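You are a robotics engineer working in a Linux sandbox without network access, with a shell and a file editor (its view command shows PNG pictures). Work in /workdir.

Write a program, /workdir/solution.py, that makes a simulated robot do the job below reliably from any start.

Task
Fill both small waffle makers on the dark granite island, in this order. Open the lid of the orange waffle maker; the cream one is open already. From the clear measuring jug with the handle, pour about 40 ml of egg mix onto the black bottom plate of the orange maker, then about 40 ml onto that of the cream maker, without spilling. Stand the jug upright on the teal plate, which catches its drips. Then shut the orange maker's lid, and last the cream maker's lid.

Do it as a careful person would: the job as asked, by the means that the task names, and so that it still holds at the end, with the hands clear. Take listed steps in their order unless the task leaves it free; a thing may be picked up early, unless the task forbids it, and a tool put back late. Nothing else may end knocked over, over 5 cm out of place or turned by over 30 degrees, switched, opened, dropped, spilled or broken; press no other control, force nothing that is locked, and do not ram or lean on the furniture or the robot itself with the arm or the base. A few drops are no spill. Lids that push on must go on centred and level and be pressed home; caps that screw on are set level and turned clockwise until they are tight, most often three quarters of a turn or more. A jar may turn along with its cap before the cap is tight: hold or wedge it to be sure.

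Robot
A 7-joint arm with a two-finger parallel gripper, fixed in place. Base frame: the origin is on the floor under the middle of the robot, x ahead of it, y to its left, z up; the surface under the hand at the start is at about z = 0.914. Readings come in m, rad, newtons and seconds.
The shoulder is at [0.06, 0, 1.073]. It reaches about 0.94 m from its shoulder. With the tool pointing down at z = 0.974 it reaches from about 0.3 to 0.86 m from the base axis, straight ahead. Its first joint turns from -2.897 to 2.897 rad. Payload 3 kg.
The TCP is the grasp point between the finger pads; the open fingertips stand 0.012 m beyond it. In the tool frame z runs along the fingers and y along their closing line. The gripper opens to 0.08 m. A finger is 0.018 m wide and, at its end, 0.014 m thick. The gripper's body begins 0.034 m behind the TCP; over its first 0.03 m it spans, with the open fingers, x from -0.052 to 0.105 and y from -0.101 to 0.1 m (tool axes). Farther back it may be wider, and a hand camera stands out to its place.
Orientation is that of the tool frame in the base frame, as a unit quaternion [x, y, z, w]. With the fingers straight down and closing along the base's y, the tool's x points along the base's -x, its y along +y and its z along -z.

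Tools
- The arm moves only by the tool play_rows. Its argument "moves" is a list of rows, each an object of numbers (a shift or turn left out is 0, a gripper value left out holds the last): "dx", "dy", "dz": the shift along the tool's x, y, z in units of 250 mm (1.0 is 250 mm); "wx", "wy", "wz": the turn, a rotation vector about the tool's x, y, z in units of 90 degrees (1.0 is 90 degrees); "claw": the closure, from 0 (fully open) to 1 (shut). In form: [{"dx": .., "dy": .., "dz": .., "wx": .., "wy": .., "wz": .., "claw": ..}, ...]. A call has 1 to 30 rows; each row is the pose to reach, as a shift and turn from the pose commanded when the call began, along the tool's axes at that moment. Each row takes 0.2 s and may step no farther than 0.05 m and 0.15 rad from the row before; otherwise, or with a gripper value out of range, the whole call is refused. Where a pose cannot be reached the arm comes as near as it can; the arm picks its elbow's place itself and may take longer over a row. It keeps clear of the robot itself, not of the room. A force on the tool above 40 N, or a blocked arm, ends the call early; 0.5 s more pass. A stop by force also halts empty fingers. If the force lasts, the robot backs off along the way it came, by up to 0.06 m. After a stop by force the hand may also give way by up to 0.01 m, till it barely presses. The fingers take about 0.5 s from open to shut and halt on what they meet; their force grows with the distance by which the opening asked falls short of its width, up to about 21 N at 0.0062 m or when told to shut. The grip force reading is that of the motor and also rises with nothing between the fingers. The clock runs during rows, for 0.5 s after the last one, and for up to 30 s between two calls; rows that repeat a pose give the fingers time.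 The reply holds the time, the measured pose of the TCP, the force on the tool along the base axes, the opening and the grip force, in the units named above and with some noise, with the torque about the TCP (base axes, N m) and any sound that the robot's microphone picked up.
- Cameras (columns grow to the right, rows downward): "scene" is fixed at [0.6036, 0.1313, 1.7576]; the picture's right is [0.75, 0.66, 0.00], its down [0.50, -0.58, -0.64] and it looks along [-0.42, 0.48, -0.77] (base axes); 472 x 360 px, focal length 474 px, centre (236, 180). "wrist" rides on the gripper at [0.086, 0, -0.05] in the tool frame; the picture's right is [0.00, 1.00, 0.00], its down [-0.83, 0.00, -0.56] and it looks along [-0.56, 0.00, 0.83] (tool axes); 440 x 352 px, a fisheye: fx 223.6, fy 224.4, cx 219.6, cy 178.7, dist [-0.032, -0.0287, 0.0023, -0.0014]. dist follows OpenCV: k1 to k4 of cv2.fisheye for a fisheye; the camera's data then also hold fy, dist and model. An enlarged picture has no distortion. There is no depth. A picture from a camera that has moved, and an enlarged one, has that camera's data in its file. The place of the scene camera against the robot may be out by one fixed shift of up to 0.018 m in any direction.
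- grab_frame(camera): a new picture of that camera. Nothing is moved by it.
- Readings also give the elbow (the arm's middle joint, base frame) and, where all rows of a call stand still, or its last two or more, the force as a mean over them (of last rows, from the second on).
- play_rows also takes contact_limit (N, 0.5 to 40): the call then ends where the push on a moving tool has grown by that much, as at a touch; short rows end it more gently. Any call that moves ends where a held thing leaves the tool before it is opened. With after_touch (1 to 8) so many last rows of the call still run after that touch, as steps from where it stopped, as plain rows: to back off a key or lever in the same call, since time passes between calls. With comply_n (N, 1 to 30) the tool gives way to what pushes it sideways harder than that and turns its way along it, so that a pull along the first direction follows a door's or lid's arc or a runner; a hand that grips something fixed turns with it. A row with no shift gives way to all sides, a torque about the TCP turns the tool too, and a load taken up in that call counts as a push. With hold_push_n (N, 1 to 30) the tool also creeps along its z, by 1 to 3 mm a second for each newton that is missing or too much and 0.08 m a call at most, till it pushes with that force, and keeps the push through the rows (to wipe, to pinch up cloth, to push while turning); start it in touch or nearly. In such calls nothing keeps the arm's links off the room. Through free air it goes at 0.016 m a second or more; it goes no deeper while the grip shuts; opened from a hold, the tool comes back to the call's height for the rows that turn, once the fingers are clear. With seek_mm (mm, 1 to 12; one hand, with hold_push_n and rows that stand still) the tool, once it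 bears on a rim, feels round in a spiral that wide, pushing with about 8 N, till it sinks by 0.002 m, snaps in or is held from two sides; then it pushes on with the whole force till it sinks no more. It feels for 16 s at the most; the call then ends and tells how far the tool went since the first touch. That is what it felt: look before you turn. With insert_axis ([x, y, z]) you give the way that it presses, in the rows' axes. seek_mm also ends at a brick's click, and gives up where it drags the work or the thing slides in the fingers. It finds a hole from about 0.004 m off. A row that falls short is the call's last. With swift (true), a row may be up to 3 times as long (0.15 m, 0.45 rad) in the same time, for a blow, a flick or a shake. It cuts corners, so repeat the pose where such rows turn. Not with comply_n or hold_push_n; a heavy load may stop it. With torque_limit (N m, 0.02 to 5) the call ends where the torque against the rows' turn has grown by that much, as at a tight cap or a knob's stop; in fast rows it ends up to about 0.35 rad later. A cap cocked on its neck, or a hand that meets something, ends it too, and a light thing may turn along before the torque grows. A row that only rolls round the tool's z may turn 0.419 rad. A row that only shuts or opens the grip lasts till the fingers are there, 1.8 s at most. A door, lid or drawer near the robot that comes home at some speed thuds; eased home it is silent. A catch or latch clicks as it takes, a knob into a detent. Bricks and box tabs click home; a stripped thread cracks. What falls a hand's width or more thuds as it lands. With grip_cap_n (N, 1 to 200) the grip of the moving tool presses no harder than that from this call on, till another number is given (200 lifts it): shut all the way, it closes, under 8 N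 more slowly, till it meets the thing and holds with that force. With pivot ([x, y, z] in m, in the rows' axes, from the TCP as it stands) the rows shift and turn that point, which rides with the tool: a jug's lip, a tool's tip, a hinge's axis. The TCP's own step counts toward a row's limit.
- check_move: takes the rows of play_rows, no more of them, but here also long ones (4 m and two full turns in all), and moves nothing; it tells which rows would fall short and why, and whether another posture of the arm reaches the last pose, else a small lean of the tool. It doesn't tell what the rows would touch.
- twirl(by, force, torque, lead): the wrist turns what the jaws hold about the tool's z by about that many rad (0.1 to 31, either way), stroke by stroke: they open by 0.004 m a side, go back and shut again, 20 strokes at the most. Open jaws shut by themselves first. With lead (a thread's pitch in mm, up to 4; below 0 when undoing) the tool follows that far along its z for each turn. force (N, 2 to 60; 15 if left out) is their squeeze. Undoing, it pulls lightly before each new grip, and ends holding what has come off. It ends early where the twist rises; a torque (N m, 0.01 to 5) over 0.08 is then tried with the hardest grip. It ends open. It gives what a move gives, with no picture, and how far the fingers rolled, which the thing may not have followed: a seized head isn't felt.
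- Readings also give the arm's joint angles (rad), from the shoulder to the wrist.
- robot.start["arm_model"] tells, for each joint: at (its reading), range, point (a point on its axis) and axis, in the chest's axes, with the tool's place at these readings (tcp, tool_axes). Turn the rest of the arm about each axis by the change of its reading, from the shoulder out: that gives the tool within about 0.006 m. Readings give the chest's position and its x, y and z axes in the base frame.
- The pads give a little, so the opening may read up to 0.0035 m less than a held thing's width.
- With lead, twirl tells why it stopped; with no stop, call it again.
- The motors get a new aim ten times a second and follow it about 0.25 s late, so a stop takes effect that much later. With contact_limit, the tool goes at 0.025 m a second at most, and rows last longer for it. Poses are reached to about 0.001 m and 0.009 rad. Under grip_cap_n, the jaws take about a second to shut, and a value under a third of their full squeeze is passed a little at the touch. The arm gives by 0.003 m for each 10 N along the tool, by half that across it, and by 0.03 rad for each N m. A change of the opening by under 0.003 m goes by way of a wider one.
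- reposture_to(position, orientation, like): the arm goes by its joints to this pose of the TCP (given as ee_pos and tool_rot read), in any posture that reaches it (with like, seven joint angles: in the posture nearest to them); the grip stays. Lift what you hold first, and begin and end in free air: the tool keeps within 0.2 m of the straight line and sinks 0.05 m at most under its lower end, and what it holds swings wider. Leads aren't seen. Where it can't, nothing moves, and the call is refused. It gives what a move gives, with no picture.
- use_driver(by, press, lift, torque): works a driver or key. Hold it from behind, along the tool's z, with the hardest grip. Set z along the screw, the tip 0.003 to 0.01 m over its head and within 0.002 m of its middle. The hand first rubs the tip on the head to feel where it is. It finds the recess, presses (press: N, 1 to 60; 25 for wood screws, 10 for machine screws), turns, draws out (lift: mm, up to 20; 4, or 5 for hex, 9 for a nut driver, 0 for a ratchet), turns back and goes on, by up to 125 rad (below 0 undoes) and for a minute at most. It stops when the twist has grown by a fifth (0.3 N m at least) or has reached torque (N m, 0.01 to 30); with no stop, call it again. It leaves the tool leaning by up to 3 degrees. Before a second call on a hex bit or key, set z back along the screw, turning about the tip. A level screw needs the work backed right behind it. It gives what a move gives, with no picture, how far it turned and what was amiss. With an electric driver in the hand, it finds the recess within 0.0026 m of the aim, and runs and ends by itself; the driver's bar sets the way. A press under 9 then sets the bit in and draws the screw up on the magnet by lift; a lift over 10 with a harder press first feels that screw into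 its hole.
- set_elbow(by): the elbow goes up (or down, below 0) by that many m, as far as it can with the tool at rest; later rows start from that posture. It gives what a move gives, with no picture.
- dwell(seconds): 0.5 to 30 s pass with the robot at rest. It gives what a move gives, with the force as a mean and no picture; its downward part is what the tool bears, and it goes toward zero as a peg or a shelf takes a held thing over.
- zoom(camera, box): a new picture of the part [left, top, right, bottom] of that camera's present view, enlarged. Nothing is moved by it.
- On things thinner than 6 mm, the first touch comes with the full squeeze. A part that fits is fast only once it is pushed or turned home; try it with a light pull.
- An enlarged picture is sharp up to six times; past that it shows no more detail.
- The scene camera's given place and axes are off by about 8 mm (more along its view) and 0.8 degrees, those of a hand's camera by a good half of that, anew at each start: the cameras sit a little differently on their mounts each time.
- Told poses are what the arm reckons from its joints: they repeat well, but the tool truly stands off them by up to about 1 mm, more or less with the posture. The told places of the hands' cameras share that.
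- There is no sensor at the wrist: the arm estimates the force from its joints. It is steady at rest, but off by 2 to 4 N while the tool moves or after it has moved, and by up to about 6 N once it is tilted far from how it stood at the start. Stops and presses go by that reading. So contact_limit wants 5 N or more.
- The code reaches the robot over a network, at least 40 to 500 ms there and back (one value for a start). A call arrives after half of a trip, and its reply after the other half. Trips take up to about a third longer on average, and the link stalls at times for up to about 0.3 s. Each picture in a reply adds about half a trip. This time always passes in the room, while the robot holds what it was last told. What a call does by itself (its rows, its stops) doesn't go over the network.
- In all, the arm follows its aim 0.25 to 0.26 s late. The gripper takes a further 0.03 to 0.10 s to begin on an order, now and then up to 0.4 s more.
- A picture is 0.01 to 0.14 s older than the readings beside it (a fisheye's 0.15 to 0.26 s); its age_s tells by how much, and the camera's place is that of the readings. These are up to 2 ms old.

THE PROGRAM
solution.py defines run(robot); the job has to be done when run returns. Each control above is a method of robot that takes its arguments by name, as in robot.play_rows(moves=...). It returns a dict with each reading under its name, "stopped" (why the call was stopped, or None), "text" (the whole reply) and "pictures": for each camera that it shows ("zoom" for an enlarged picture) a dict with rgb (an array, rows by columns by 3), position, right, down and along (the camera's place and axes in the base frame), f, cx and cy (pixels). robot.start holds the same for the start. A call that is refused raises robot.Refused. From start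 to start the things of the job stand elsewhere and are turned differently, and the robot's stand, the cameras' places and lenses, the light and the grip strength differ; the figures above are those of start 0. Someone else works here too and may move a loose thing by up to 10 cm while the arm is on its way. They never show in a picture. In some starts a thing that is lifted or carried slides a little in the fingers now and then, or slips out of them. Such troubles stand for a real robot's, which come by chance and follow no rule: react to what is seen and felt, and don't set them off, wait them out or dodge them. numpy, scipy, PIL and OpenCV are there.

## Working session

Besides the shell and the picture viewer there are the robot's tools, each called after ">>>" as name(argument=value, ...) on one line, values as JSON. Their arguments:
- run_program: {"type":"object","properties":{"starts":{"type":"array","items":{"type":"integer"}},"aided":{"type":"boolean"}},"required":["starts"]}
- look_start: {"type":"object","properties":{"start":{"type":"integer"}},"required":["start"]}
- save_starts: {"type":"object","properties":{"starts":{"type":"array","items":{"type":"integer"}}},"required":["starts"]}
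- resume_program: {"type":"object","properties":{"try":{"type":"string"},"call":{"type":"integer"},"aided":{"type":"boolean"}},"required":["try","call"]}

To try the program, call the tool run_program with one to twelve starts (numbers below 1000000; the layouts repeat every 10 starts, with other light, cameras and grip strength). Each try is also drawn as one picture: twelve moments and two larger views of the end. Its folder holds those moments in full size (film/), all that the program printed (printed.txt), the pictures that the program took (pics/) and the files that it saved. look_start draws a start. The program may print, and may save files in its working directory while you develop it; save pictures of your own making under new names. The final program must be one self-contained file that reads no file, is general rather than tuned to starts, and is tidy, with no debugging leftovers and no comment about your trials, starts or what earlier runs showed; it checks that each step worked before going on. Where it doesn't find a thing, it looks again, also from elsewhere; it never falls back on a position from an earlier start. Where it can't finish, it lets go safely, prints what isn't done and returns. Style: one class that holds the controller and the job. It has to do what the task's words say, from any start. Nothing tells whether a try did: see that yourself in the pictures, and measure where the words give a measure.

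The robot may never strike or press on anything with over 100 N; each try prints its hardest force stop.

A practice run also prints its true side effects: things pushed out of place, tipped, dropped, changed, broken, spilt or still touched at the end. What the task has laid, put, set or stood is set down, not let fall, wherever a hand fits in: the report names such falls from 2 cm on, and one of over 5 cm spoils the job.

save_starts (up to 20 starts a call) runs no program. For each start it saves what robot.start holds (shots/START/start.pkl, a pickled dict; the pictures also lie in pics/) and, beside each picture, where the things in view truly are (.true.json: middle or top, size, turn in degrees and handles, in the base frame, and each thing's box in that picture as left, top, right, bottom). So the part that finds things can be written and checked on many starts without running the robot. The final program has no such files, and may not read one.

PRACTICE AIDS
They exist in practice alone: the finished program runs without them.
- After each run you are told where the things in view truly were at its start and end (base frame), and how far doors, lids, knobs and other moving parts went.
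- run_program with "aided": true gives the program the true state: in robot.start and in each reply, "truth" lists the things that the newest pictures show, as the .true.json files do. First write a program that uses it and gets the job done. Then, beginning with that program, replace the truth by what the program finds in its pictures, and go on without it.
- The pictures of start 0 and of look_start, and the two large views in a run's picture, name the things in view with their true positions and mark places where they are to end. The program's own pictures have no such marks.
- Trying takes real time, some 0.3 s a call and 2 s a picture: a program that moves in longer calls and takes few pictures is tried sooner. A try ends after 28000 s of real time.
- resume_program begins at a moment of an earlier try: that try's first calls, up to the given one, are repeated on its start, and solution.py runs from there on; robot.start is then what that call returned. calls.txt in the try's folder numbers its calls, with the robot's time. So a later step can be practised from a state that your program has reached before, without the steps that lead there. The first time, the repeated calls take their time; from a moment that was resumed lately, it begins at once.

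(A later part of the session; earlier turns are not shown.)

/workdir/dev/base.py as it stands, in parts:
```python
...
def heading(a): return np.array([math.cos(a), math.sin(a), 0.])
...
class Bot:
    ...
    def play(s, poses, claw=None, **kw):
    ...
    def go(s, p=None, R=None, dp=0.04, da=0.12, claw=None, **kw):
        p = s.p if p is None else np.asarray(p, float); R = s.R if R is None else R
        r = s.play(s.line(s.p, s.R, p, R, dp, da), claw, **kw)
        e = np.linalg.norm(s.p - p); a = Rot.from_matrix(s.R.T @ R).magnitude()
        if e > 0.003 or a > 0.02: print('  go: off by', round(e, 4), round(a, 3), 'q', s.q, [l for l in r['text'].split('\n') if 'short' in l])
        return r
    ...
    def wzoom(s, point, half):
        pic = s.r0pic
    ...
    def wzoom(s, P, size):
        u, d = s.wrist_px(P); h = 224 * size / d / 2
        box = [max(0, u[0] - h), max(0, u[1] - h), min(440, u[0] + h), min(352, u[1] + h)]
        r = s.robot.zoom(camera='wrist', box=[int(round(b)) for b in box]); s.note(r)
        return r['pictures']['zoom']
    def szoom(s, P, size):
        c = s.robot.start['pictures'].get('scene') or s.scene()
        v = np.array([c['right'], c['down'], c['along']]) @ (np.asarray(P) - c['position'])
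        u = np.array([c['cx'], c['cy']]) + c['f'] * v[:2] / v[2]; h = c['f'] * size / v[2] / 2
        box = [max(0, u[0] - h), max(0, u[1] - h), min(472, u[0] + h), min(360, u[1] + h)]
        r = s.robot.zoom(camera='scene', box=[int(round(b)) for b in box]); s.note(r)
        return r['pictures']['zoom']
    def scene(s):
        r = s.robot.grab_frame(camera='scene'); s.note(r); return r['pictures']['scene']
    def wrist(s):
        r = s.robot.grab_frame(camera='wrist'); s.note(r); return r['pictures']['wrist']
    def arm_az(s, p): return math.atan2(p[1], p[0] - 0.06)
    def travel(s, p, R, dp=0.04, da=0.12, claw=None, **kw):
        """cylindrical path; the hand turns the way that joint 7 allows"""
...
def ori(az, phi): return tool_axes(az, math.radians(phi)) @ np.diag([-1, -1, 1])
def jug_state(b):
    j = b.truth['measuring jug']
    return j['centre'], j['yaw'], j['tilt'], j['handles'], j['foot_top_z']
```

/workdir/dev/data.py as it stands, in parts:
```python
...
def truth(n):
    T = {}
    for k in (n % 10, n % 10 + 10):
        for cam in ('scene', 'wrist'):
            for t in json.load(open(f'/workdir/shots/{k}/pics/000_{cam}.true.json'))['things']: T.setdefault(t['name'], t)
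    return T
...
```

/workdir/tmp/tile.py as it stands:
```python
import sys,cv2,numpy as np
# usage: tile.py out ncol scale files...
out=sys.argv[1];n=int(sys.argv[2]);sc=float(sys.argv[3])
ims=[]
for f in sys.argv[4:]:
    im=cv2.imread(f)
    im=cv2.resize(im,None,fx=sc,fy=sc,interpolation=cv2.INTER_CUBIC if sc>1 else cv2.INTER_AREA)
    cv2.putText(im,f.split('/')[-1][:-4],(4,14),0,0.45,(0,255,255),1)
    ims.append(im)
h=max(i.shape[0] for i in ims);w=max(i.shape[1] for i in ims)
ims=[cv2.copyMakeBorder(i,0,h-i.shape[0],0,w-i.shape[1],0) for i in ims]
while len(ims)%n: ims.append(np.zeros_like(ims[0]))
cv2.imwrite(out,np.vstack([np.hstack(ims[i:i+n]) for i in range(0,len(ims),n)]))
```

View /workdir/runs/012_start0/film.png

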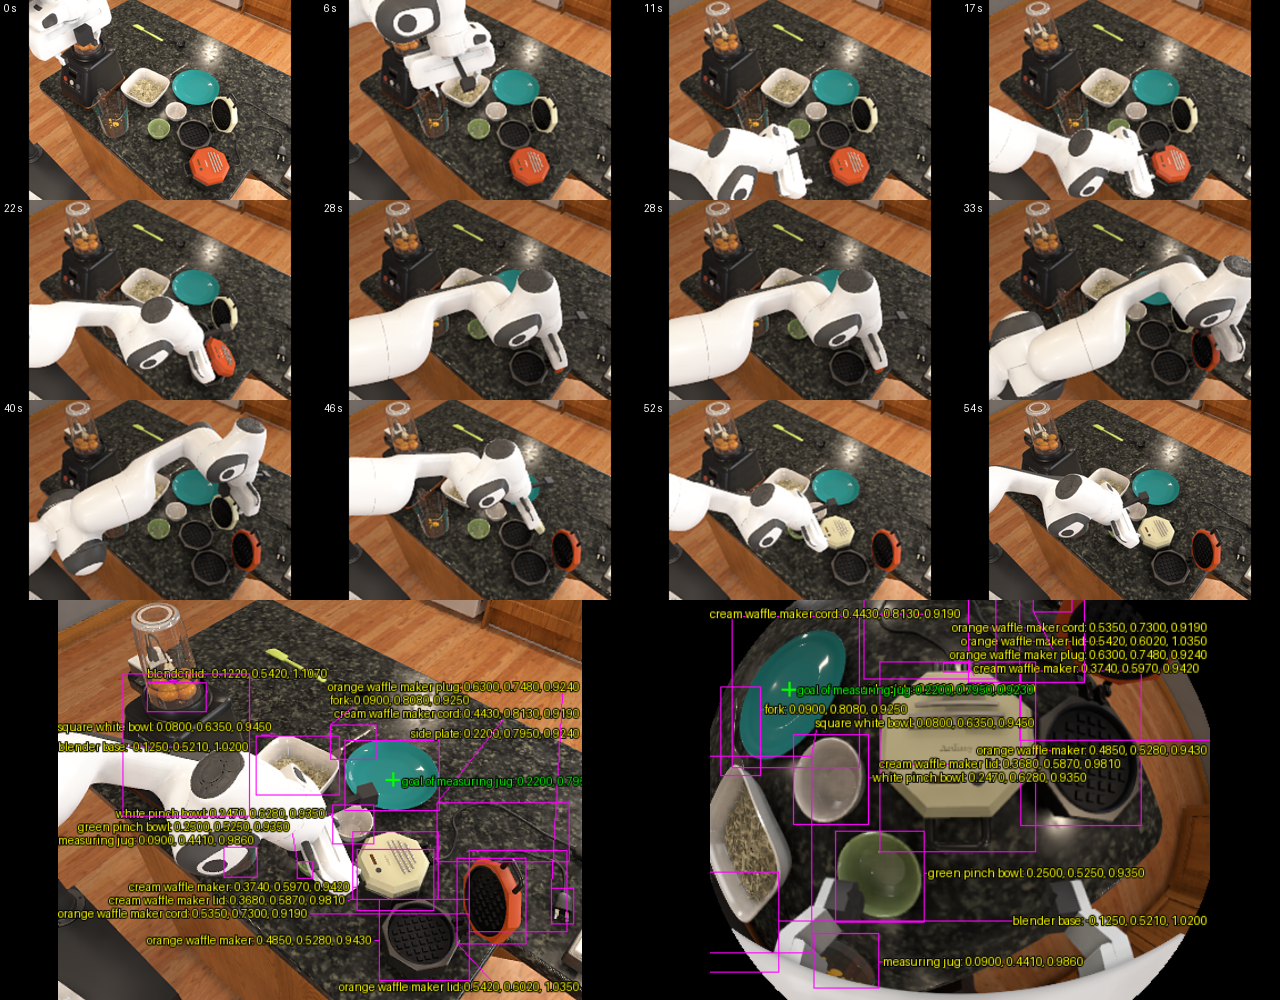

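```bash
cd /workdir
cat > dev/e9.py <<'EOF'
def run(robot):
    b = Bot(robot)
    b.go(np.array([b.p[0], b.p[1], 1.36]))
    p = np.array([0.35, 0.42, 1.2]); R = ori(math.radians(50), 15)
    b.travel(p, R)
    for k in range(4):
        r = robot.dwell(seconds=5); print('rest', r['ft_force'], r.get('mean force'), r['ft_torque'])
    print(r['text'])
    for k in range(6):
        b.go(p + 0.05 * Z, R, dp=0.01); b.go(p, R, dp=0.01)
        r = robot.dwell(seconds=5); print('down', r['ft_force'], r.get('mean force'), r['ft_torque'])
    for k in range(4):
        b.go(p - 0.05 * Z, R, dp=0.01); b.go(p, R, dp=0.01)
        r = robot.dwell(seconds=5); print('up', r['ft_force'], r.get('mean force'), r['ft_torque'])
    for k in range(4):
        b.go(p - 0.002 * Z * (k + 1), R, dp=0.01)
        r = robot.dwell(seconds=5); print('2mm', r['ft_force'], r.get('mean force'), r['ft_torque'])
EOF
cat dev/base.py dev/e9.py > solution.py
```

```text
(no output)
```

>>> run_program(starts=[0], aided=true)

```text
start 0: the program ran to its end; ended at 150 s after 45 calls; force stops 0; side effects: none; picture: runs/013_start0/film.png
truly, at the start (base frame, m): orange waffle maker lid middle [0.475, 0.513, 0.981], turned to -0.0 degrees (shut 0.0, open 102.0); measuring jug middle [0.09, 0.441, 0.986], turned 162.0 degrees; orange waffle maker middle [0.481, 0.522, 0.942], turned -126.0 degrees; cream waffle maker middle [0.371, 0.595, 0.943], turned -120.0 degrees; side plate middle [0.22, 0.795, 0.924], turned 180.0 degrees; cream waffle maker lid middle [0.417, 0.676, 1.035], turned to 102.0 degrees (shut 0.0, open 102.0); blender cup middle [-0.122, 0.542, 1.195], turned -176.0 degrees; blender lid middle [-0.122, 0.542, 1.107], turned -176.0 degrees; pulse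 key middle [-0.079, 0.432, 1.016], slid to -0.0 (shut 0.0, open 0.002); blend key middle [-0.114, 0.43, 1.016], slid to -0.0 (shut 0.0, open 0.002); power key middle [-0.15, 0.427, 1.016], slid to -0.0 (shut 0.0, open 0.002)
truly, at the end (base frame, m): orange waffle maker lid middle [0.475, 0.513, 0.981], turned to -0.0 degrees (shut 0.0, open 102.0); measuring jug middle [0.09, 0.441, 0.986], turned 162.0 degrees; orange waffle maker middle [0.481, 0.522, 0.942], turned -126.0 degrees; cream waffle maker middle [0.371, 0.595, 0.943], turned -120.0 degrees; side plate middle [0.22, 0.795, 0.924], turned 180.0 degrees; cream waffle maker lid middle [0.417, 0.676, 1.035], turned to 102.0 degrees (shut 0.0, open 102.0); green pinch bowl middle [0.25, 0.525, 0.935], turned -180.0 degrees; white pinch bowl middle [0.247, 0.628, 0.935], turned 180.0 degrees; square white bowl middle [0.08, 0.635, 0.945], turned -172.0 degrees
truly, parts that move: orange waffle maker lid turns from 0 (shut) to 102 (open) degrees: -0 at the start, -0 to -0 on the way, -0 at the end; cream waffle maker lid turns from 0 (shut) to 102 (open) degrees: 102 at the start, 102 to 102 on the way, 102 at the end; pulse key slides from 0 (shut) to 2 (open) mm: -0 at the start, -0 to -0 on the way, -0 at the end; blend key slides from 0 (shut) to 2 (open) mm: -0 at the start, -0 to -0 on the way, -0 at the end; power key slides from 0 (shut) to 2 (open) mm: -0 at the start, -0 to -0 on the way, -0 at the end
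rest [-0.5, -0.8, -0.2] [-0.76, -0.5, -0.64] [-0.09, -0.3, 0.05]
rest [-0.1, -0.7, -0.3] [-0.27, -0.57, -0.2] [-0.1, -0.3, 0.06]
rest [-1.2, -1.4, 0.8] [-0.92, -1.07, 0.38] [-0.04, -0.31, -0.01]
rest [-1.4, 0.3, 0.6] [-1.45, -0.45, 0.47] [-0.13, -0.36, -0.05]
time: 31.8
ee_pos: [0.3504, 0.4193, 1.2002]
tool_rot: [0.9, 0.415, 0.123, -0.054]
ft_force: [-1.4, 0.3, 0.6]
mean force: [-1.45, -0.45, 0.47]
ft_torque: [-0.13, -0.36, -0.05]
finger_gap: 0.08
grip_force: 0.0
joint angles: [1.712, -0.408, -0.63, 2.15, -0.342, 1.082, -2.793]
elbow: [0.1172, -0.057, 1.389]
chest position: [0.0, 0.0, 1.073]
chest axes: [[1.0, 0.0, 0.0], [0.0, 1.0, 0.0], [0.0, 0.0, 1.0]]
down [-1.4, -1.1, -1.0] [-1.11, -1.59, -0.47] [0.11, -0.41, -0.08]
down [-1.4, -0.5, -1.3] [-1.64, -0.9, -1.35] [-0.11, -0.55, -0.01]
down [-2.0, -1.2, 1.4] [-2.23, -0.41, 1.29] [0.03, -0.4, -0.04]
down [-1.1, -1.9, -1.5] [-1.24, -1.74, -1.04] [0.27, -0.47, 0.02]
down [0.4, 0.0, 0.4] [0.09, -0.12, 0.65] [-0.12, -0.36, -0.09]
down [-0.5, -0.5, 0.8] [0.07, -0.45, 1.13] [0.0, -0.25, -0.06]
up [-1.6, -0.6, 0.9] [-1.4, -0.5, 0.48] [-0.17, -0.39, -0.2]
up [-0.8, -0.9, -2.7] [-0.89, -0.91, -2.59] [0.07, -0.08, -0.07]
up [-0.6, -2.6, 0.0] [-0.69, -2.27, -0.04] [0.19, -0.34, 0.03]
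up [-0.8, 0.2, -0.3] [-1.01, 0.05, -0.6] [-0.29, -0.29, -0.15]
2mm [-0.6, -1.6, -0.8] [-0.47, -1.4, -0.79] [-0.03, -0.19, -0.17]
2mm [-1.9, 0.0, -0.1] [-2.1, -0.16, 0.26] [-0.1, -0.53, -0.14]
2mm [-0.2, 0.5, -0.9] [-0.52, 0.86, -0.75] [-0.02, -0.16, -0.19]
2mm [0.7, 0.4, -0.1] [0.45, 0.3, 0.3] [-0.11, 0.0, -0.18]
```

```bash
cd /workdir && cat runs/013_start0/printed.txt | cut -c1-200
```

```text
rest [-0.5, -0.8, -0.2] [-0.76, -0.5, -0.64] [-0.09, -0.3, 0.05]
rest [-0.1, -0.7, -0.3] [-0.27, -0.57, -0.2] [-0.1, -0.3, 0.06]
rest [-1.2, -1.4, 0.8] [-0.92, -1.07, 0.38] [-0.04, -0.31, -0.01]
rest [-1.4, 0.3, 0.6] [-1.45, -0.45, 0.47] [-0.13, -0.36, -0.05]
time: 31.8
ee_pos: [0.3504, 0.4193, 1.2002]
tool_rot: [0.9, 0.415, 0.123, -0.054]
ft_force: [-1.4, 0.3, 0.6]
mean force: [-1.45, -0.45, 0.47]
ft_torque: [-0.13, -0.36, -0.05]
finger_gap: 0.08
grip_force: 0.0
joint angles: [1.712, -0.408, -0.63, 2.15, -0.342, 1.082, -2.793]
elbow: [0.1172, -0.057, 1.389]
chest position: [0.0, 0.0, 1.073]
chest axes: [[1.0, 0.0, 0.0], [0.0, 1.0, 0.0], [0.0, 0.0, 1.0]]
down [-1.4, -1.1, -1.0] [-1.11, -1.59, -0.47] [0.11, -0.41, -0.08]
down [-1.4, -0.5, -1.3] [-1.64, -0.9, -1.35] [-0.11, -0.55, -0.01]
down [-2.0, -1.2, 1.4] [-2.23, -0.41, 1.29] [0.03, -0.4, -0.04]
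down [-1.1, -1.9, -1.5] [-1.24, -1.74, -1.04] [0.27, -0.47, 0.02]
down [0.4, 0.0, 0.4] [0.09, -0.12, 0.65] [-0.12, -0.36, -0.09]
down [-0.5, -0.5, 0.8] [0.07, -0.45, 1.13] [0.0, -0.25, -0.06]
up [-1.6, -0.6, 0.9] [-1.4, -0.5, 0.48] [-0.17, -0.39, -0.2]
up [-0.8, -0.9, -2.7] [-0.89, -0.91, -2.59] [0.07, -0.08, -0.07]
up [-0.6, -2.6, 0.0] [-0.69, -2.27, -0.04] [0.19, -0.34, 0.03]
up [-0.8, 0.2, -0.3] [-1.01, 0.05, -0.6] [-0.29, -0.29, -0.15]
2mm [-0.6, -1.6, -0.8] [-0.47, -1.4, -0.79] [-0.03, -0.19, -0.17]
2mm [-1.9, 0.0, -0.1] [-2.1, -0.16, 0.26] [-0.1, -0.53, -0.14]
2mm [-0.2, 0.5, -0.9] [-0.52, 0.86, -0.75] [-0.02, -0.16, -0.19]
2mm [0.7, 0.4, -0.1] [0.45, 0.3, 0.3] [-0.11, 0.0, -0.18]
```

```bash
cd /workdir
cat > dev/e10.py <<'EOF'
rad = math.radians
def at(p, z): return np.array([p[0], p[1], z])
class Job(Bot):
    def still(s, n=2): s.play([(s.p, s.R)] * n)
    def maker(s, name):
        lid = s.truth[name + ' waffle maker lid']; mk = s.truth[name + ' waffle maker']
        fa = rad(mk['yaw']); return at(np.array(lid['pivot']) + 0.074 * heading(fa), 0.966), fa
    def lid(s, name, a0, a1):
        O, fa = s.maker(name); f = heading(fa)
        def pose(a):
            t = rad(a); n = f * math.cos(t) + Z * math.sin(t); u = -f * math.sin(t) + Z * math.cos(t)
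            R = ori(fa + math.pi, 35 - a * 0.17)
            return O - 0.074 * f + 0.149 * n + 0.014 * u - 0.004 * R[:, 2], R
        p, R = pose(a0)
        s.travel(p - (0.10 if a0 < 50 else 0.05) * R[:, 2], R, claw=0.0); s.still(); s.wrist()
        O, fa = s.maker(name); f = heading(fa); p, R = pose(a0)
        s.go(p - 0.04 * R[:, 2], R); s.go(p, R, dp=0.015)
        s.go(claw=1.0, grip_cap_n=14); g = s.r['finger_gap']
        s.play([pose(a) for a in np.linspace(a0, a1, 28)[1:]] + [pose(a1)]); s.wrist()
        a = s.truth[name + ' waffle maker lid']['now']
        s.go(claw=0.0); s.go(s.p - 0.04 * s.R[:, 2]); s.wrist()
        print('lid', name, g, a, s.truth[name + ' waffle maker lid']['now'], s.maker(name)[0] - O, round(math.degrees(s.maker(name)[1] - fa)))
    def jug(s):
        j = s.truth['measuring jug']; c = np.array(j['centre']); hd = np.array(j['handles'][0])
        return j, c, hd
    def inhand(s, tag):
        s.still(); s.wrist(); j, c, hd = s.jug()
        d = s.R.T @ (hd - c); ang = math.atan2(d[0], -d[2])     # jug: handle - centre = (0.080, 0.008)
        pitch = math.degrees(math.atan2(s.R[2, 0], -s.R[2, 2]))
        phi = pitch + j['tilt']; t = rad(phi)
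        er = np.array([-math.cos(t), 0, -math.sin(t)]); ez = np.array([math.sin(t), 0, -math.cos(t)])
        foot = s.R.T @ (c - s.p) - 0.0145 * er - 0.0725 * ez
        s.phi, s.foot, s.er, s.ez = phi, foot, er, ez
        print(tag, 't', s.r['time'], 'tilt', j['tilt'], 'phi', round(phi, 1), 'pinch', round(-foot @ er, 4), round(-foot @ ez, 4), round(foot[1], 4), 'gap', s.r['finger_gap'], s.r['grip_force'], s.q)
    def jug_pose(s, az, tilt, point, rz):
        R = ori(az, s.phi - tilt)
        return point - R @ (s.foot + rz[0] * s.er + rz[1] * s.ez), R
    def pick(s):
        j, c, hd = s.jug(); yaw = rad(j['yaw']); h = heading(yaw)
        p = at(c, 0.914 + 0.118) + (0.091 - 0.0145) * h; R = ori(yaw + math.pi, 0)
        s.travel(at(s.hub, 1.22), R, claw=0.3)
        s.travel(p + 0.15 * Z, R); s.still(); s.wrist()
        j, c, hd = s.jug(); yaw = rad(j['yaw']); h = heading(yaw)
        p2 = at(c, 0.914 + 0.118) + (0.091 - 0.0145) * h; R = ori(yaw + math.pi, 0); print('jug moved', p2 - p); p = p2
        s.go(p + 0.15 * Z, R); s.go(p + 0.03 * Z, R); s.go(p, R, dp=0.01)
        s.go(claw=1.0, grip_cap_n=200); s.inhand('shut')
        s.go(p + 0.06 * Z, R, dp=0.005); s.inhand('lift')
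        s.go(p + 0.15 * Z, R, dp=0.015)
        s.travel(at(s.hub, 1.19), R, dp=0.02, da=0.08); s.inhand('hub')
        az = s.arm_az(s.hub) - 1.3
        s.travel(at(s.hub, 1.19), ori(az, 0), da=0.08); s.inhand('turned')
        s.go(s.p, ori(az, 45), da=0.05); s.inhand('45')
        s.go(s.p, ori(az, 45 + 72 - s.phi), da=0.04); s.inhand('ratchet')
        s.go(s.p, ori(az, s.phi - 45), da=0.05); s.inhand('carry')
    def pour(s, name, tilts):
        O, fa = s.maker(name); az = fa + math.pi - 0.4; h = heading(az); lip = (-0.068, 0.145)
        s.travel(*s.jug_pose(az, 50, O - 0.03 * h + 0.14 * Z, lip), dp=0.02, da=0.06); s.inhand('above')
        O, fa = s.maker(name)
        s.go(*s.jug_pose(az, 64, O - 0.012 * h + 0.05 * Z, lip), dp=0.01, da=0.03); s.inhand('near')
        for t in tilts:
            s.go(*s.jug_pose(az, t, O - 0.008 * h + 0.035 * Z, lip), dp=0.005, da=0.01)
            s.robot.dwell(seconds=2)
            if DENSE:
                s.wrist(); s.wzoom(O, 0.14); s.szoom(O, 0.15)
                print(t, round(s.phi - math.degrees(math.atan2(s.R[2, 0], -s.R[2, 2])), 2), s.truth['measuring jug']['tilt'], s.r['time'])
        s.go(*s.jug_pose(az, 50, O - 0.03 * h + 0.14 * Z, lip), dp=0.01, da=0.03); s.inhand('after')
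    def place(s):
        P = at(s.truth['side plate']['centre'], 0.923); az = s.arm_az(P); h = heading(az); toe = (-0.049, 0)
        s.travel(*s.jug_pose(az, 40, at(P - 0.2 * h, 1.03), toe), dp=0.02, da=0.06); s.inhand('to plate')
        P = at(s.truth['side plate']['centre'], 0.923)
        s.go(*s.jug_pose(az, 30, at(P + 0.049 * h, 1.0), toe), dp=0.02, da=0.05); s.inhand('over plate')
        s.go(*s.jug_pose(az, 30, P + 0.049 * h + 0.01 * Z, toe), dp=0.01); s.go(*s.jug_pose(az, 30, P + 0.049 * h, toe), dp=0.002); s.inhand('toe')
        R = s.R; s.play([(s.jug_pose(az, t, P + 0.049 * h, toe)[0], R) for t in np.linspace(30, 0, 21)[1:]]); s.inhand('down'); print(s.r['ft_force'])
        s.go(claw=0.2); s.go(s.p - 0.06 * s.R[:, 2]); s.wrist(); print(jug_state(s), P)
        s.go(s.p + 0.1 * Z)
def run(robot):
    b = Job(robot)
    O, fa = b.maker('orange'); a = b.arm_az(O)
    b.hub = np.array([0.06, 0, 0]) + 0.42 * heading(a + 0.1)
    for z in (1.36, 1.32, b.p[2]):
        try:
            if b.arm_az(b.p) < rad(93): b.go(at(b.p, z))
            break
        except robot.Refused: pass
    b.travel(at(b.hub, 1.3), ori(a, 15)); b.still(); b.wrist()
    b.lid('orange', 0, 97)
    b.go(b.p - 0.15 * heading(b.arm_az(b.p)) + 0.03 * Z); b.scene()
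    b.pick()
    b.pour('orange', T1); b.pour('cream', T2)
    b.place()
    b.travel(at(b.hub, 1.25), ori(a, 15)); b.still(); b.wrist()
    b.lid('orange', 102, 1); b.go(b.p + 0.1 * Z); b.lid('cream', 102, 1); b.go(b.p + 0.1 * Z)
DENSE = True; T1 = (67, 68, 69, 69.5, 70, 70.5, 71, 71.5, 72); T2 = (71, 72, 72.5, 73, 73.5, 74, 75)
EOF
cat dev/base.py dev/e10.py > solution.py
```

```text
(no output)
```

>>> run_program(starts=[0], aided=true)

```text
start 0: the program ran to its end; ended at 239 s after 189 calls; force stops 0; side effects: spilled 29 ml or g; something was spilt; picture: runs/014_start0/film.png
truly, at the start (base frame, m): orange waffle maker lid middle [0.475, 0.513, 0.981], turned to -0.0 degrees (shut 0.0, open 102.0); measuring jug middle [0.09, 0.441, 0.986], turned 162.0 degrees; orange waffle maker middle [0.481, 0.522, 0.942], turned -126.0 degrees; cream waffle maker middle [0.371, 0.595, 0.943], turned -120.0 degrees; side plate middle [0.22, 0.795, 0.924], turned 180.0 degrees; cream waffle maker lid middle [0.417, 0.676, 1.035], turned to 102.0 degrees (shut 0.0, open 102.0); blender cup middle [-0.122, 0.542, 1.195], turned -176.0 degrees; blender lid middle [-0.122, 0.542, 1.107], turned -176.0 degrees; pulse key middle [-0.079, 0.432, 1.016], slid to -0.0 (shut 0.0, open 0.002); blend key middle [-0.114, 0.43, 1.016], slid to -0.0 (shut 0.0, open 0.002); power key middle [-0.15, 0.427, 1.016], slid to -0.0 (shut 0.0, open 0.002)
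truly, at the end (base frame, m): orange waffle maker lid middle [0.447, 0.478, 0.981], turned to -0.0 degrees (shut 0.0, open 102.0); measuring jug middle [0.217, 0.779, 0.993], turned -102.0 degrees; orange waffle maker middle [0.455, 0.488, 0.942], turned -129.0 degrees; cream waffle maker middle [0.37, 0.59, 0.942], turned -121.0 degrees; side plate middle [0.22, 0.795, 0.924], turned 180.0 degrees; cream waffle maker lid middle [0.364, 0.58, 0.981], turned to -0.0 degrees (shut 0.0, open 102.0); green pinch bowl middle [0.25, 0.525, 0.935], turned -180.0 degrees; white pinch bowl middle [0.247, 0.628, 0.935], turned 180.0 degrees; square white bowl middle [0.08, 0.635, 0.945], turned -172.0 degrees; orange waffle maker cord middle [0.514, 0.696, 0.919]; cream waffle maker cord middle [0.443, 0.807, 0.919]; fork middle [0.09, 0.808, 0.925], turned -92.0 degrees; blender lid middle [-0.122, 0.542, 1.107], turned -176.0 degrees; orange waffle maker plug middle [0.63, 0.744, 0.924], turned -139.0 degrees; blender cup middle [-0.122, 0.542, 1.195], turned -176.0 degrees
truly, parts that move: orange waffle maker lid turns from 0 (shut) to 102 (open) degrees: -0 at the start, -0 to 70.6 on the way, -0 at the end; cream waffle maker lid turns from 0 (shut) to 102 (open) degrees: 102 at the start, -0 to 102 on the way, -0 at the end; pulse key slides from 0 (shut) to 2 (open) mm: -0 at the start, -0 to -0 on the way, -0 at the end; blend key slides from 0 (shut) to 2 (open) mm: -0 at the start, -0 to -0 on the way, -0 at the end; power key slides from 0 (shut) to 2 (open) mm: -0 at the start, -0 to -0 on the way, -0 at the end
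 phi 27.1 pinch 0.0907 0.1195 0.0003 gap 0.022 20.9 [ 2.028 -0.695 -0.777  2.196 -0.468  1.485 -1.407]
turned t 53.6 tilt 27 phi 27.1 pinch 0.0911 0.1195 0.0001 gap 0.022 21.1 [ 2.03  -0.691 -0.78   2.194 -0.468  1.485 -1.408]
45 t 58.8 tilt 17 phi 61.9 pinch 0.0924 0.1233 0.0006 gap 0.022 21.2 [ 1.902 -0.532 -0.461  2.325 -0.976  1.59  -1.18 ]
ratchet t 61.7 tilt 23 phi 78.1 pinch 0.0928 0.1242 0.0003 gap 0.0217 21.0 [ 1.906 -0.499 -0.421  2.363 -1.098  1.642 -1.11 ]
carry t 65.2 tilt 47 phi 80.2 pinch 0.092 0.1247 -0.0001 gap 0.022 21.4 [ 1.939 -0.581 -0.541  2.286 -0.846  1.553 -1.243]
above t 70.1 tilt 50 phi 80.1 pinch 0.0914 0.1241 0.0 gap 0.022 21.0 [ 2.149 -0.614 -0.855  2.182 -0.927  1.136 -2.039]
near t 73.9 tilt 64 phi 80.1 pinch 0.0916 0.1242 0.0001 gap 0.022 20.8 [ 2.405 -0.461 -1.234  2.039 -0.682  1.114 -2.229]
67 66.88 67 75.9
68 68.24 68 80.5
69 68.62 69 84.9
69.5 69.74 70 89.4
70 70.02 70 93.6
70.5 70.52 71 97.9
71 70.8 71 102.0
71.5 71.8 72 106.4
72 72.19 72 110.6
after t 118.2 tilt 50 phi 80.5 pinch 0.0929 0.1236 0.0006 gap 0.022 21.1 [ 2.121 -0.599 -0.836  2.19  -0.916  1.119 -2.037]
above t 121.5 tilt 50 phi 80.2 pinch 0.0919 0.1241 0.0004 gap 0.022 20.5 [ 2.264 -0.515 -0.794  2.162 -0.85   1.103 -2.012]
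near t 125.2 tilt 64 phi 80.5 pinch 0.092 0.1236 0.0004 gap 0.022 21.4 [ 2.478 -0.3   -1.168  2.039 -0.524  1.042 -2.267]
71 70.82 71 128.7
72 72.06 72 133.2
72.5 72.78 72 137.4
73 73.15 73 141.6
73.5 73.15 73 145.7
74 73.98 74 150.3
75 75.29 75 154.7
after t 162.8 tilt 49 phi 79.7 pinch 0.0922 0.1239 0.0003 gap 0.022 20.6 [ 2.143 -0.473 -0.712  2.183 -0.794  1.04  -2.044]
to plate t 167.3 tilt 40 phi 79.6 pinch 0.0922 0.1242 0.0007 gap 0.022 20.3 [ 2.457 -0.485 -0.979  2.199 -0.759  0.614 -2.623]
over plate t 173.3 tilt 31 phi 80.4 pinch 0.0919 0.1243 0.0011 gap 0.022 21.0 [ 1.833  0.468 -0.527  1.562  0.527  0.332 -3.478]
toe t 178.2 tilt 30 phi 80.4 pinch 0.0921 0.1239 0.0011 gap 0.022 21.0 [ 1.545  0.496 -0.169  1.674  0.295  0.103 -3.358]
down t 184.1 tilt 1 phi 51.9 pinch 0.0922 0.1247 0.0008 gap 0.022 20.8 [ 1.403  0.351  0.007  2.058  0.213 -0.159 -3.328]
[-1.5, -2.9, -0.3]
([0.217, 0.779, 0.993], -102.0, 0, [[0.2, 0.7, 1.0]], [0.92, 1.065]) [0.22  0.795 0.923]
  go: off by 0.0054 0.014 q [ 1.227 -0.045 -0.347  2.527 -0.052  0.054 -3.115] []
lid orange 0.0 -0.0 14.2 [-0.016 -0.022  0.   ] 0
  go: off by 0.0038 0.007 q [ 1.349 -0.045 -0.293  2.517 -0.309  0.066 -2.838] []
lid cream 0.0496 -0.0 -0.0 [-0.0011 -0.0043  0.    ] -1
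```

```bash
cd /workdir && head -10 runs/014_start0/printed.txt | cut -c1-250
```

```text
lid orange 0.0496 70.6 68.5 [-0.0011 -0.0004  0.    ] -2
jug moved [0. 0. 0.]
shut t 39.8 tilt 0 phi -0.0 pinch 0.0908 0.1185 0.0006 gap 0.022 21.5 [ 2.293 -0.241 -0.614  2.396 -0.173  0.944 -1.035]
lift t 44.4 tilt 22 phi 22.0 pinch 0.0907 0.1193 0.0003 gap 0.022 21.1 [ 2.306 -0.312 -0.597  2.293 -0.19   1.119 -1.011]
hub t 51.5 tilt 27 phi 27.1 pinch 0.0907 0.1195 0.0003 gap 0.022 20.9 [ 2.028 -0.695 -0.777  2.196 -0.468  1.485 -1.407]
turned t 53.6 tilt 27 phi 27.1 pinch 0.0911 0.1195 0.0001 gap 0.022 21.1 [ 2.03  -0.691 -0.78   2.194 -0.468  1.485 -1.408]
45 t 58.8 tilt 17 phi 61.9 pinch 0.0924 0.1233 0.0006 gap 0.022 21.2 [ 1.902 -0.532 -0.461  2.325 -0.976  1.59  -1.18 ]
ratchet t 61.7 tilt 23 phi 78.1 pinch 0.0928 0.1242 0.0003 gap 0.0217 21.0 [ 1.906 -0.499 -0.421  2.363 -1.098  1.642 -1.11 ]
carry t 65.2 tilt 47 phi 80.2 pinch 0.092 0.1247 -0.0001 gap 0.022 21.4 [ 1.939 -0.581 -0.541  2.286 -0.846  1.553 -1.243]
above t 70.1 tilt 50 phi 80.1 pinch 0.0914 0.1241 0.0 gap 0.022 21.0 [ 2.149 -0.614 -0.855  2.182 -0.927  1.136 -2.039]
```

View /workdir/runs/014_start0/film.png

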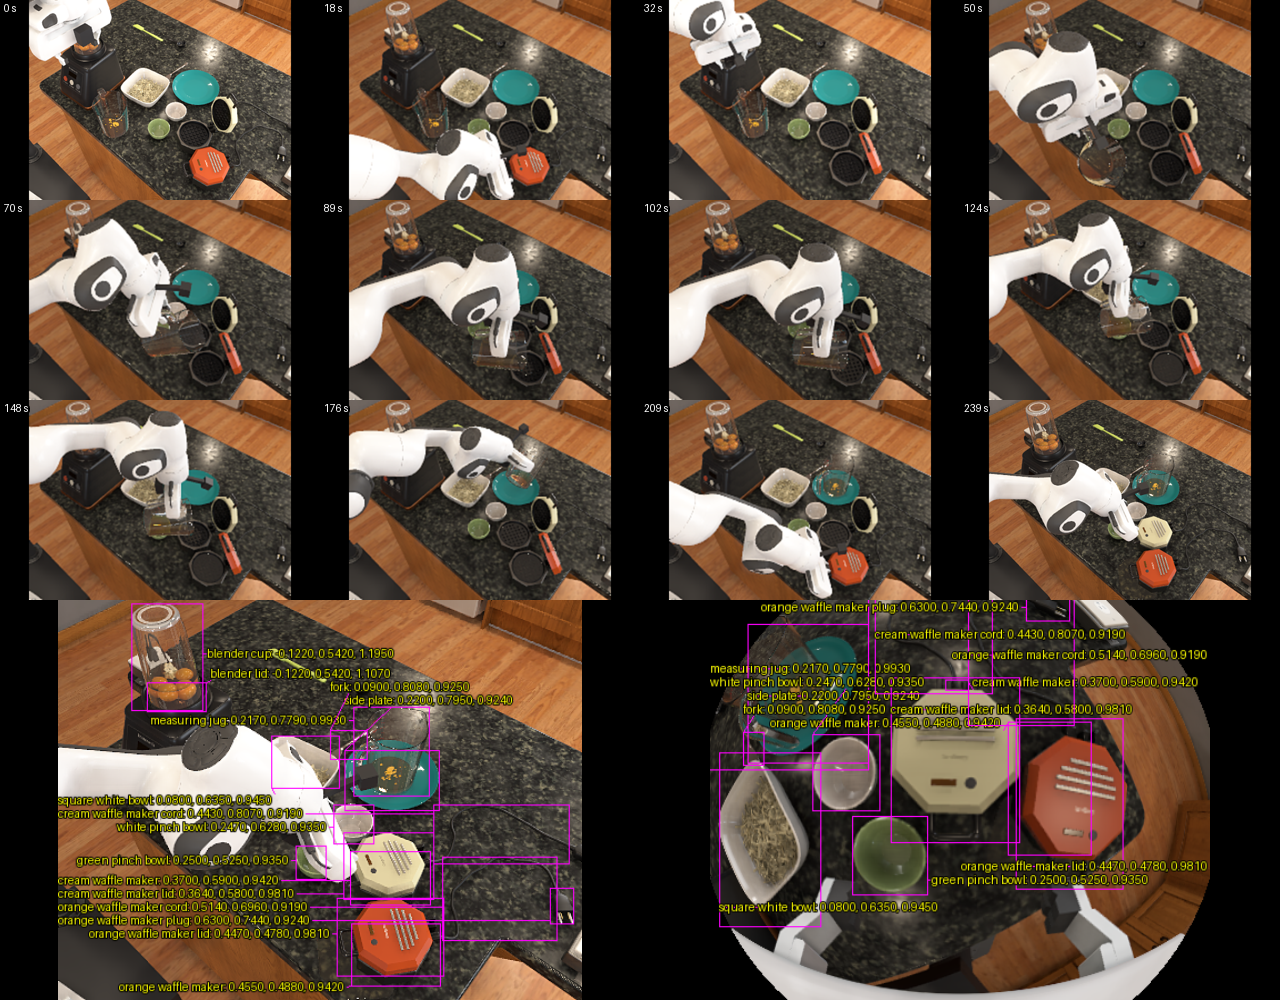

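```bash
cd /workdir && sed -n 8,20p runs/014_start0/calls.txt | cut -c1-250; ls runs/014_start0/pics | grep png | tr '\n' ' '
```

```text
8 13.6 s grab_frame
9 14.8 s play_rows
10 16.3 s play_rows
11 18.4 s play_rows
12 22.9 s play_rows
13 23.0 s grab_frame
14 24.2 s play_rows
15 25.3 s play_rows
16 25.4 s grab_frame
17 26.9 s play_rows
18 27.1 s grab_frame
19 30.0 s play_rows
20 32.4 s play_rows
000_scene.png 000_wrist.png 006_wrist.png 010_wrist.png 016_wrist.png 020_wrist.png 022_scene.png 027_wrist.png 034_wrist.png 038_wrist.png 043_wrist.png 046_wrist.png 050_wrist.png 053_wrist.png 057_wrist.png 061_wrist.png 064_wrist.png 068_wrist.png 069_zoom.png 070_zoom.png 074_wrist.png 075_zoom.png 076_zoom.png 079_wrist.png 080_zoom.png 081_zoom.png 085_wrist.png 086_zoom.png 087_zoom.png 091_wrist.png 092_zoom.png 093_zoom.png 096_wrist.png 097_zoom.png 098_zoom.png 102_wrist.png 103_zoom.png 104_zoom.png 108_wrist.png 109_zoom.png 110_zoom.png 113_wrist.png 114_zoom.png 115_zoom.png 119_wrist.png 122_wrist.png 126_wrist.png 130_wrist.png 131_zoom.png 132_zoom.png 135_wrist.png 136_zoom.png 137_zoom.png 141_wrist.png 142_zoom.png 143_zoom.png 146_wrist.png 147_zoom.png 148_zoom.png 152_wrist.png 153_zoom.png 154_zoom.png 157_wrist.png 158_zoom.png 159_zoom.png 163_wrist.png 164_zoom.png 165_zoom.png 168_wrist.png 172_wrist.png 175_wrist.png 180_wrist.png 183_wrist.png 187_wrist.png 191_wrist.png 195_wrist.png 201_wrist.png 204_wrist.png 209_wrist.png 215_wrist.png 218_wrist.png 
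```

```bash
cd /workdir && P=runs/014_start0/pics; python3 tmp/tile.py tmp/a.png 4 0.85 $P/064_wrist.png $P/085_wrist.png $P/113_wrist.png $P/119_wrist.png $P/070_zoom.png $P/087_zoom.png $P/098_zoom.png $P/115_zoom.png $P/069_zoom.png $P/086_zoom.png $P/097_zoom.png $P/114_zoom.png
```

```text
(no output)
```

View /workdir/tmp/a.png

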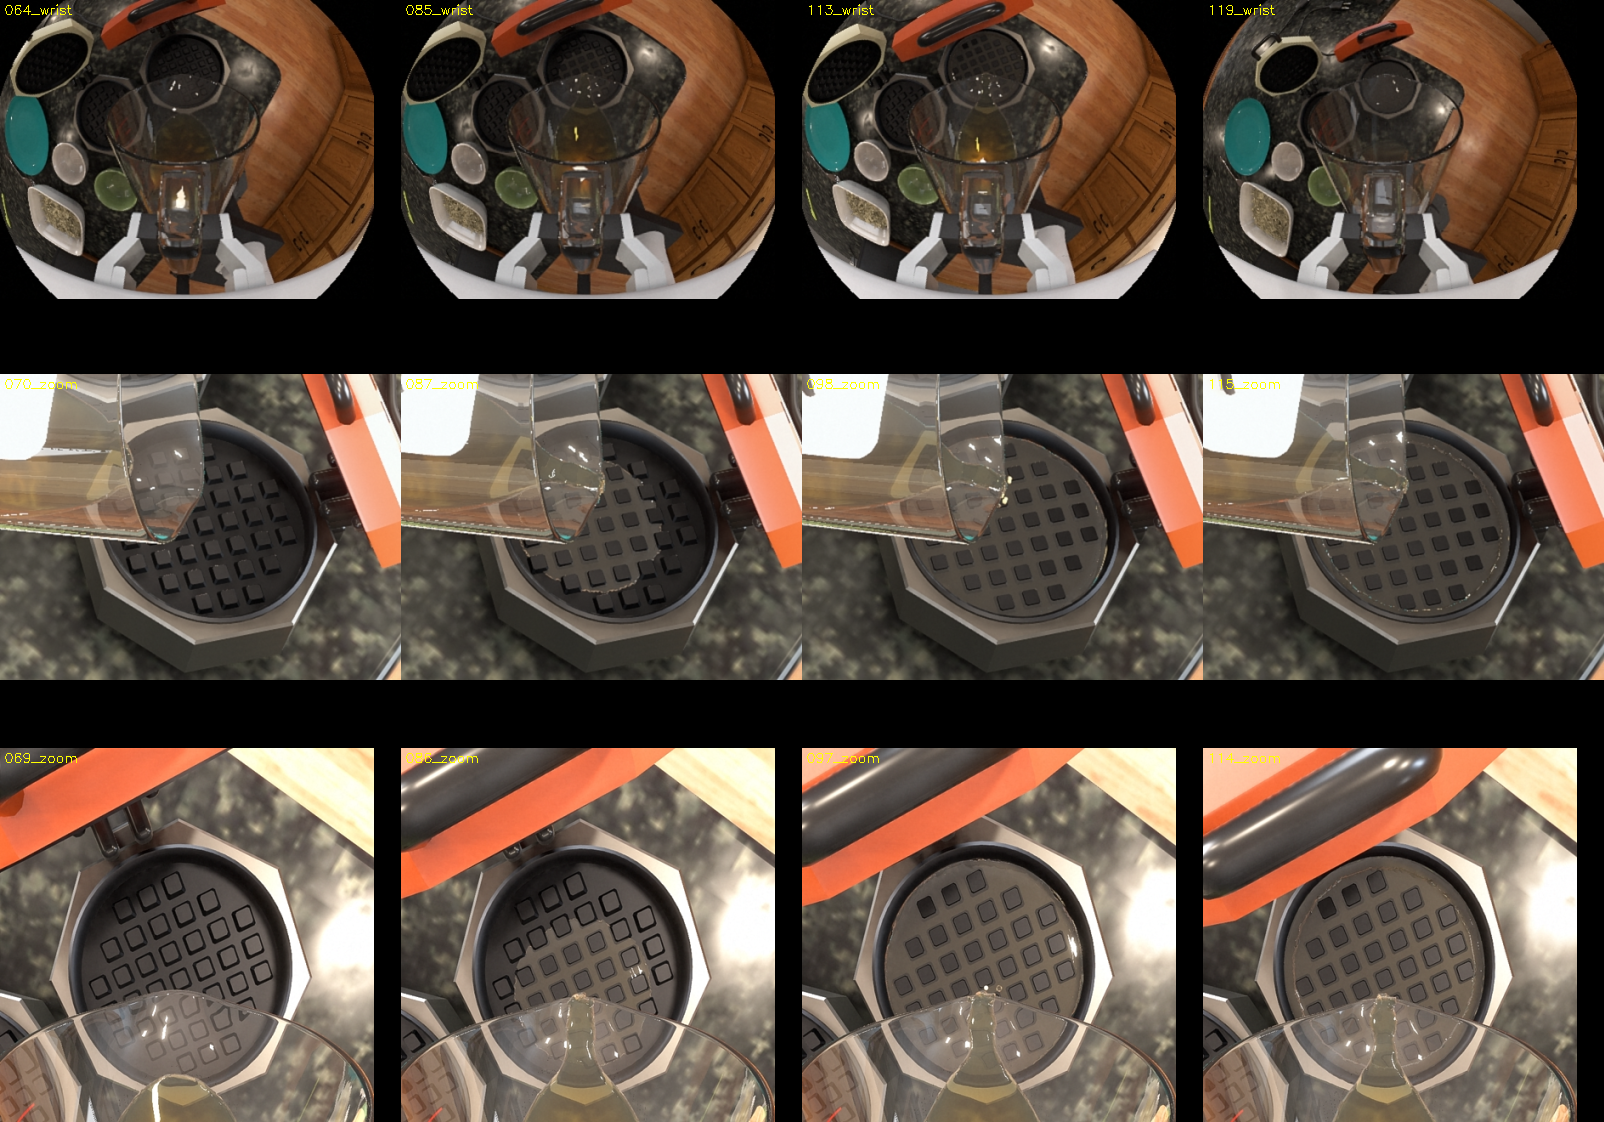

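```bash
cd /workdir && P=runs/014_start0/pics; python3 tmp/tile.py tmp/a.png 4 0.85 $P/131_zoom.png $P/136_zoom.png $P/142_zoom.png $P/147_zoom.png $P/153_zoom.png $P/158_zoom.png $P/164_zoom.png $P/165_zoom.png $P/168_wrist.png $P/191_wrist.png $P/195_wrist.png $P/209_wrist.png
```

```text
(no output)
```

View /workdir/tmp/a.png

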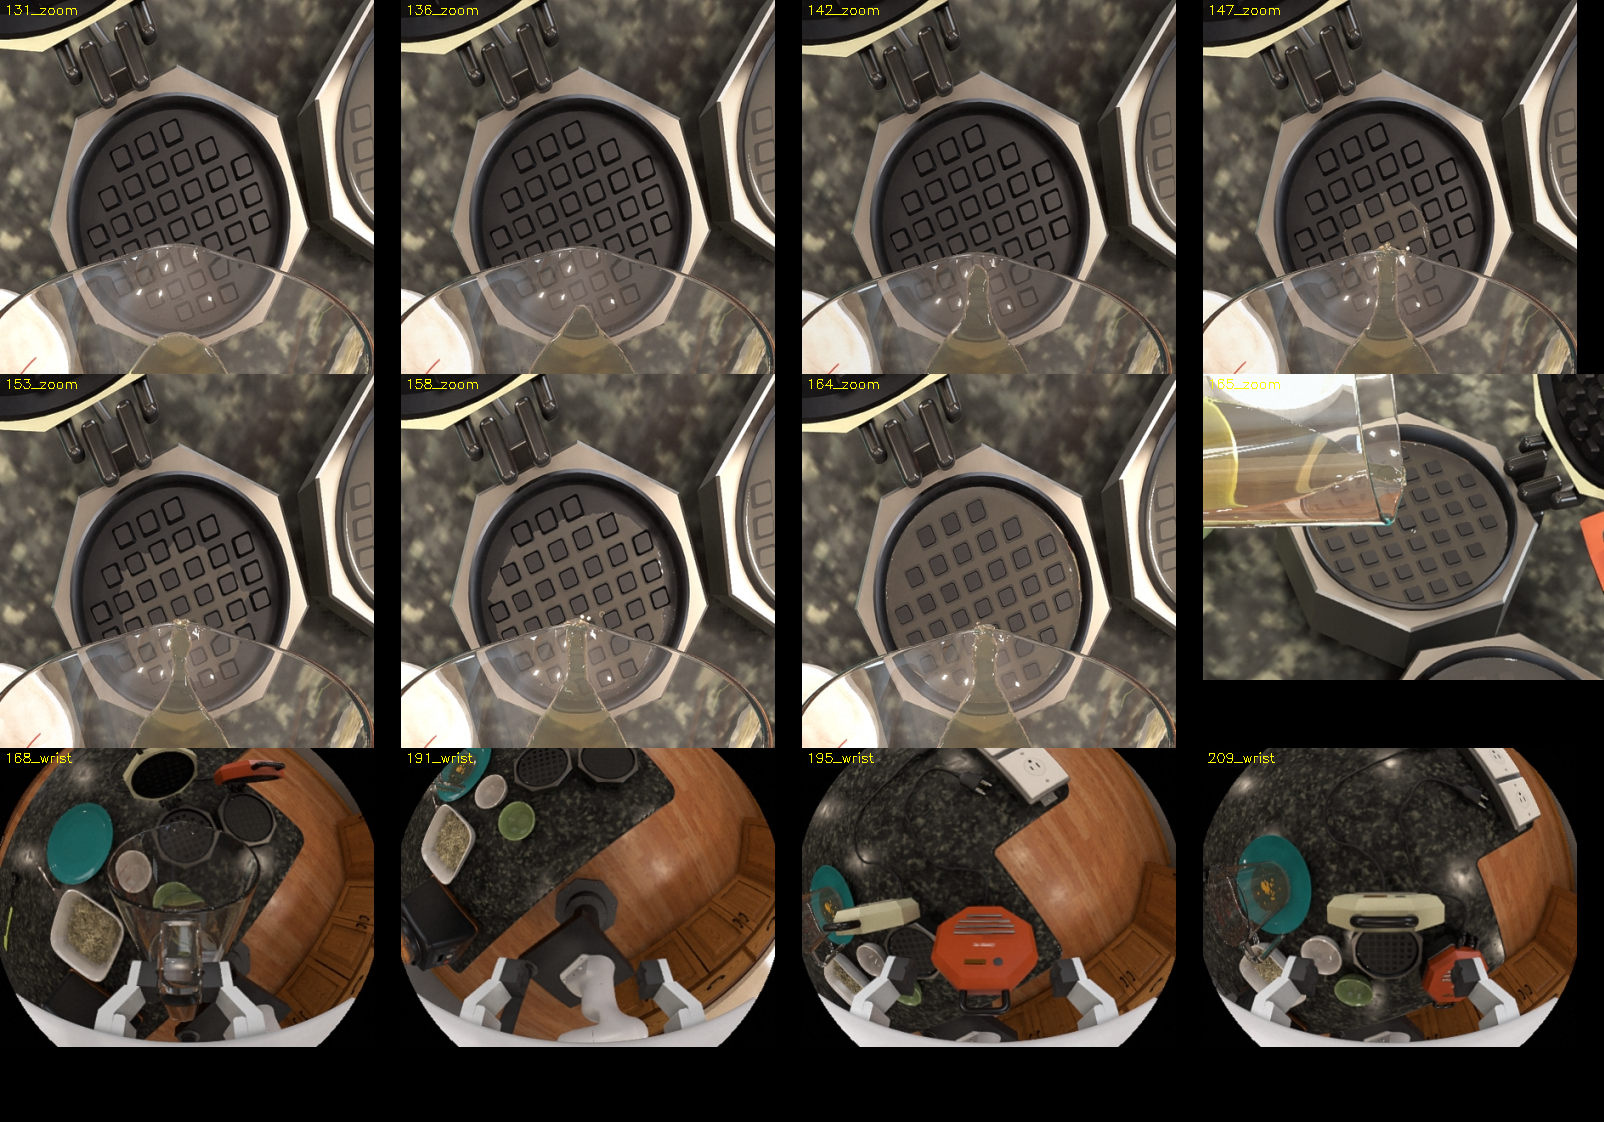

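```bash
cd /workdir
cat > dev/e11.py <<'EOF'
def run(robot):
    b = Job(robot); b.claw = 1.0
    b.wrist(); O, fa = np.array([0.481, 0.522, 0.966]) + 0.0115 * heading(rad(-126)), rad(-126); f = heading(fa)
    def pose(a):
        t = rad(a); n = f * math.cos(t) + Z * math.sin(t); u = -f * math.sin(t) + Z * math.cos(t)
        R = ori(fa + math.pi, 35 - a * 0.17)
        return O - 0.074 * f + 0.149 * n + 0.014 * u - 0.004 * R[:, 2], R
    print(b.q)
    r = b.play([pose(a) for a in np.linspace(0, 97, 28)[1:]] + [pose(97)]); print(r['text'])
    b.still(); print(b.r['text'])
EOF
cat dev/base.py dev/e10.py dev/e11.py > solution.py
```

```text
(no output)
```

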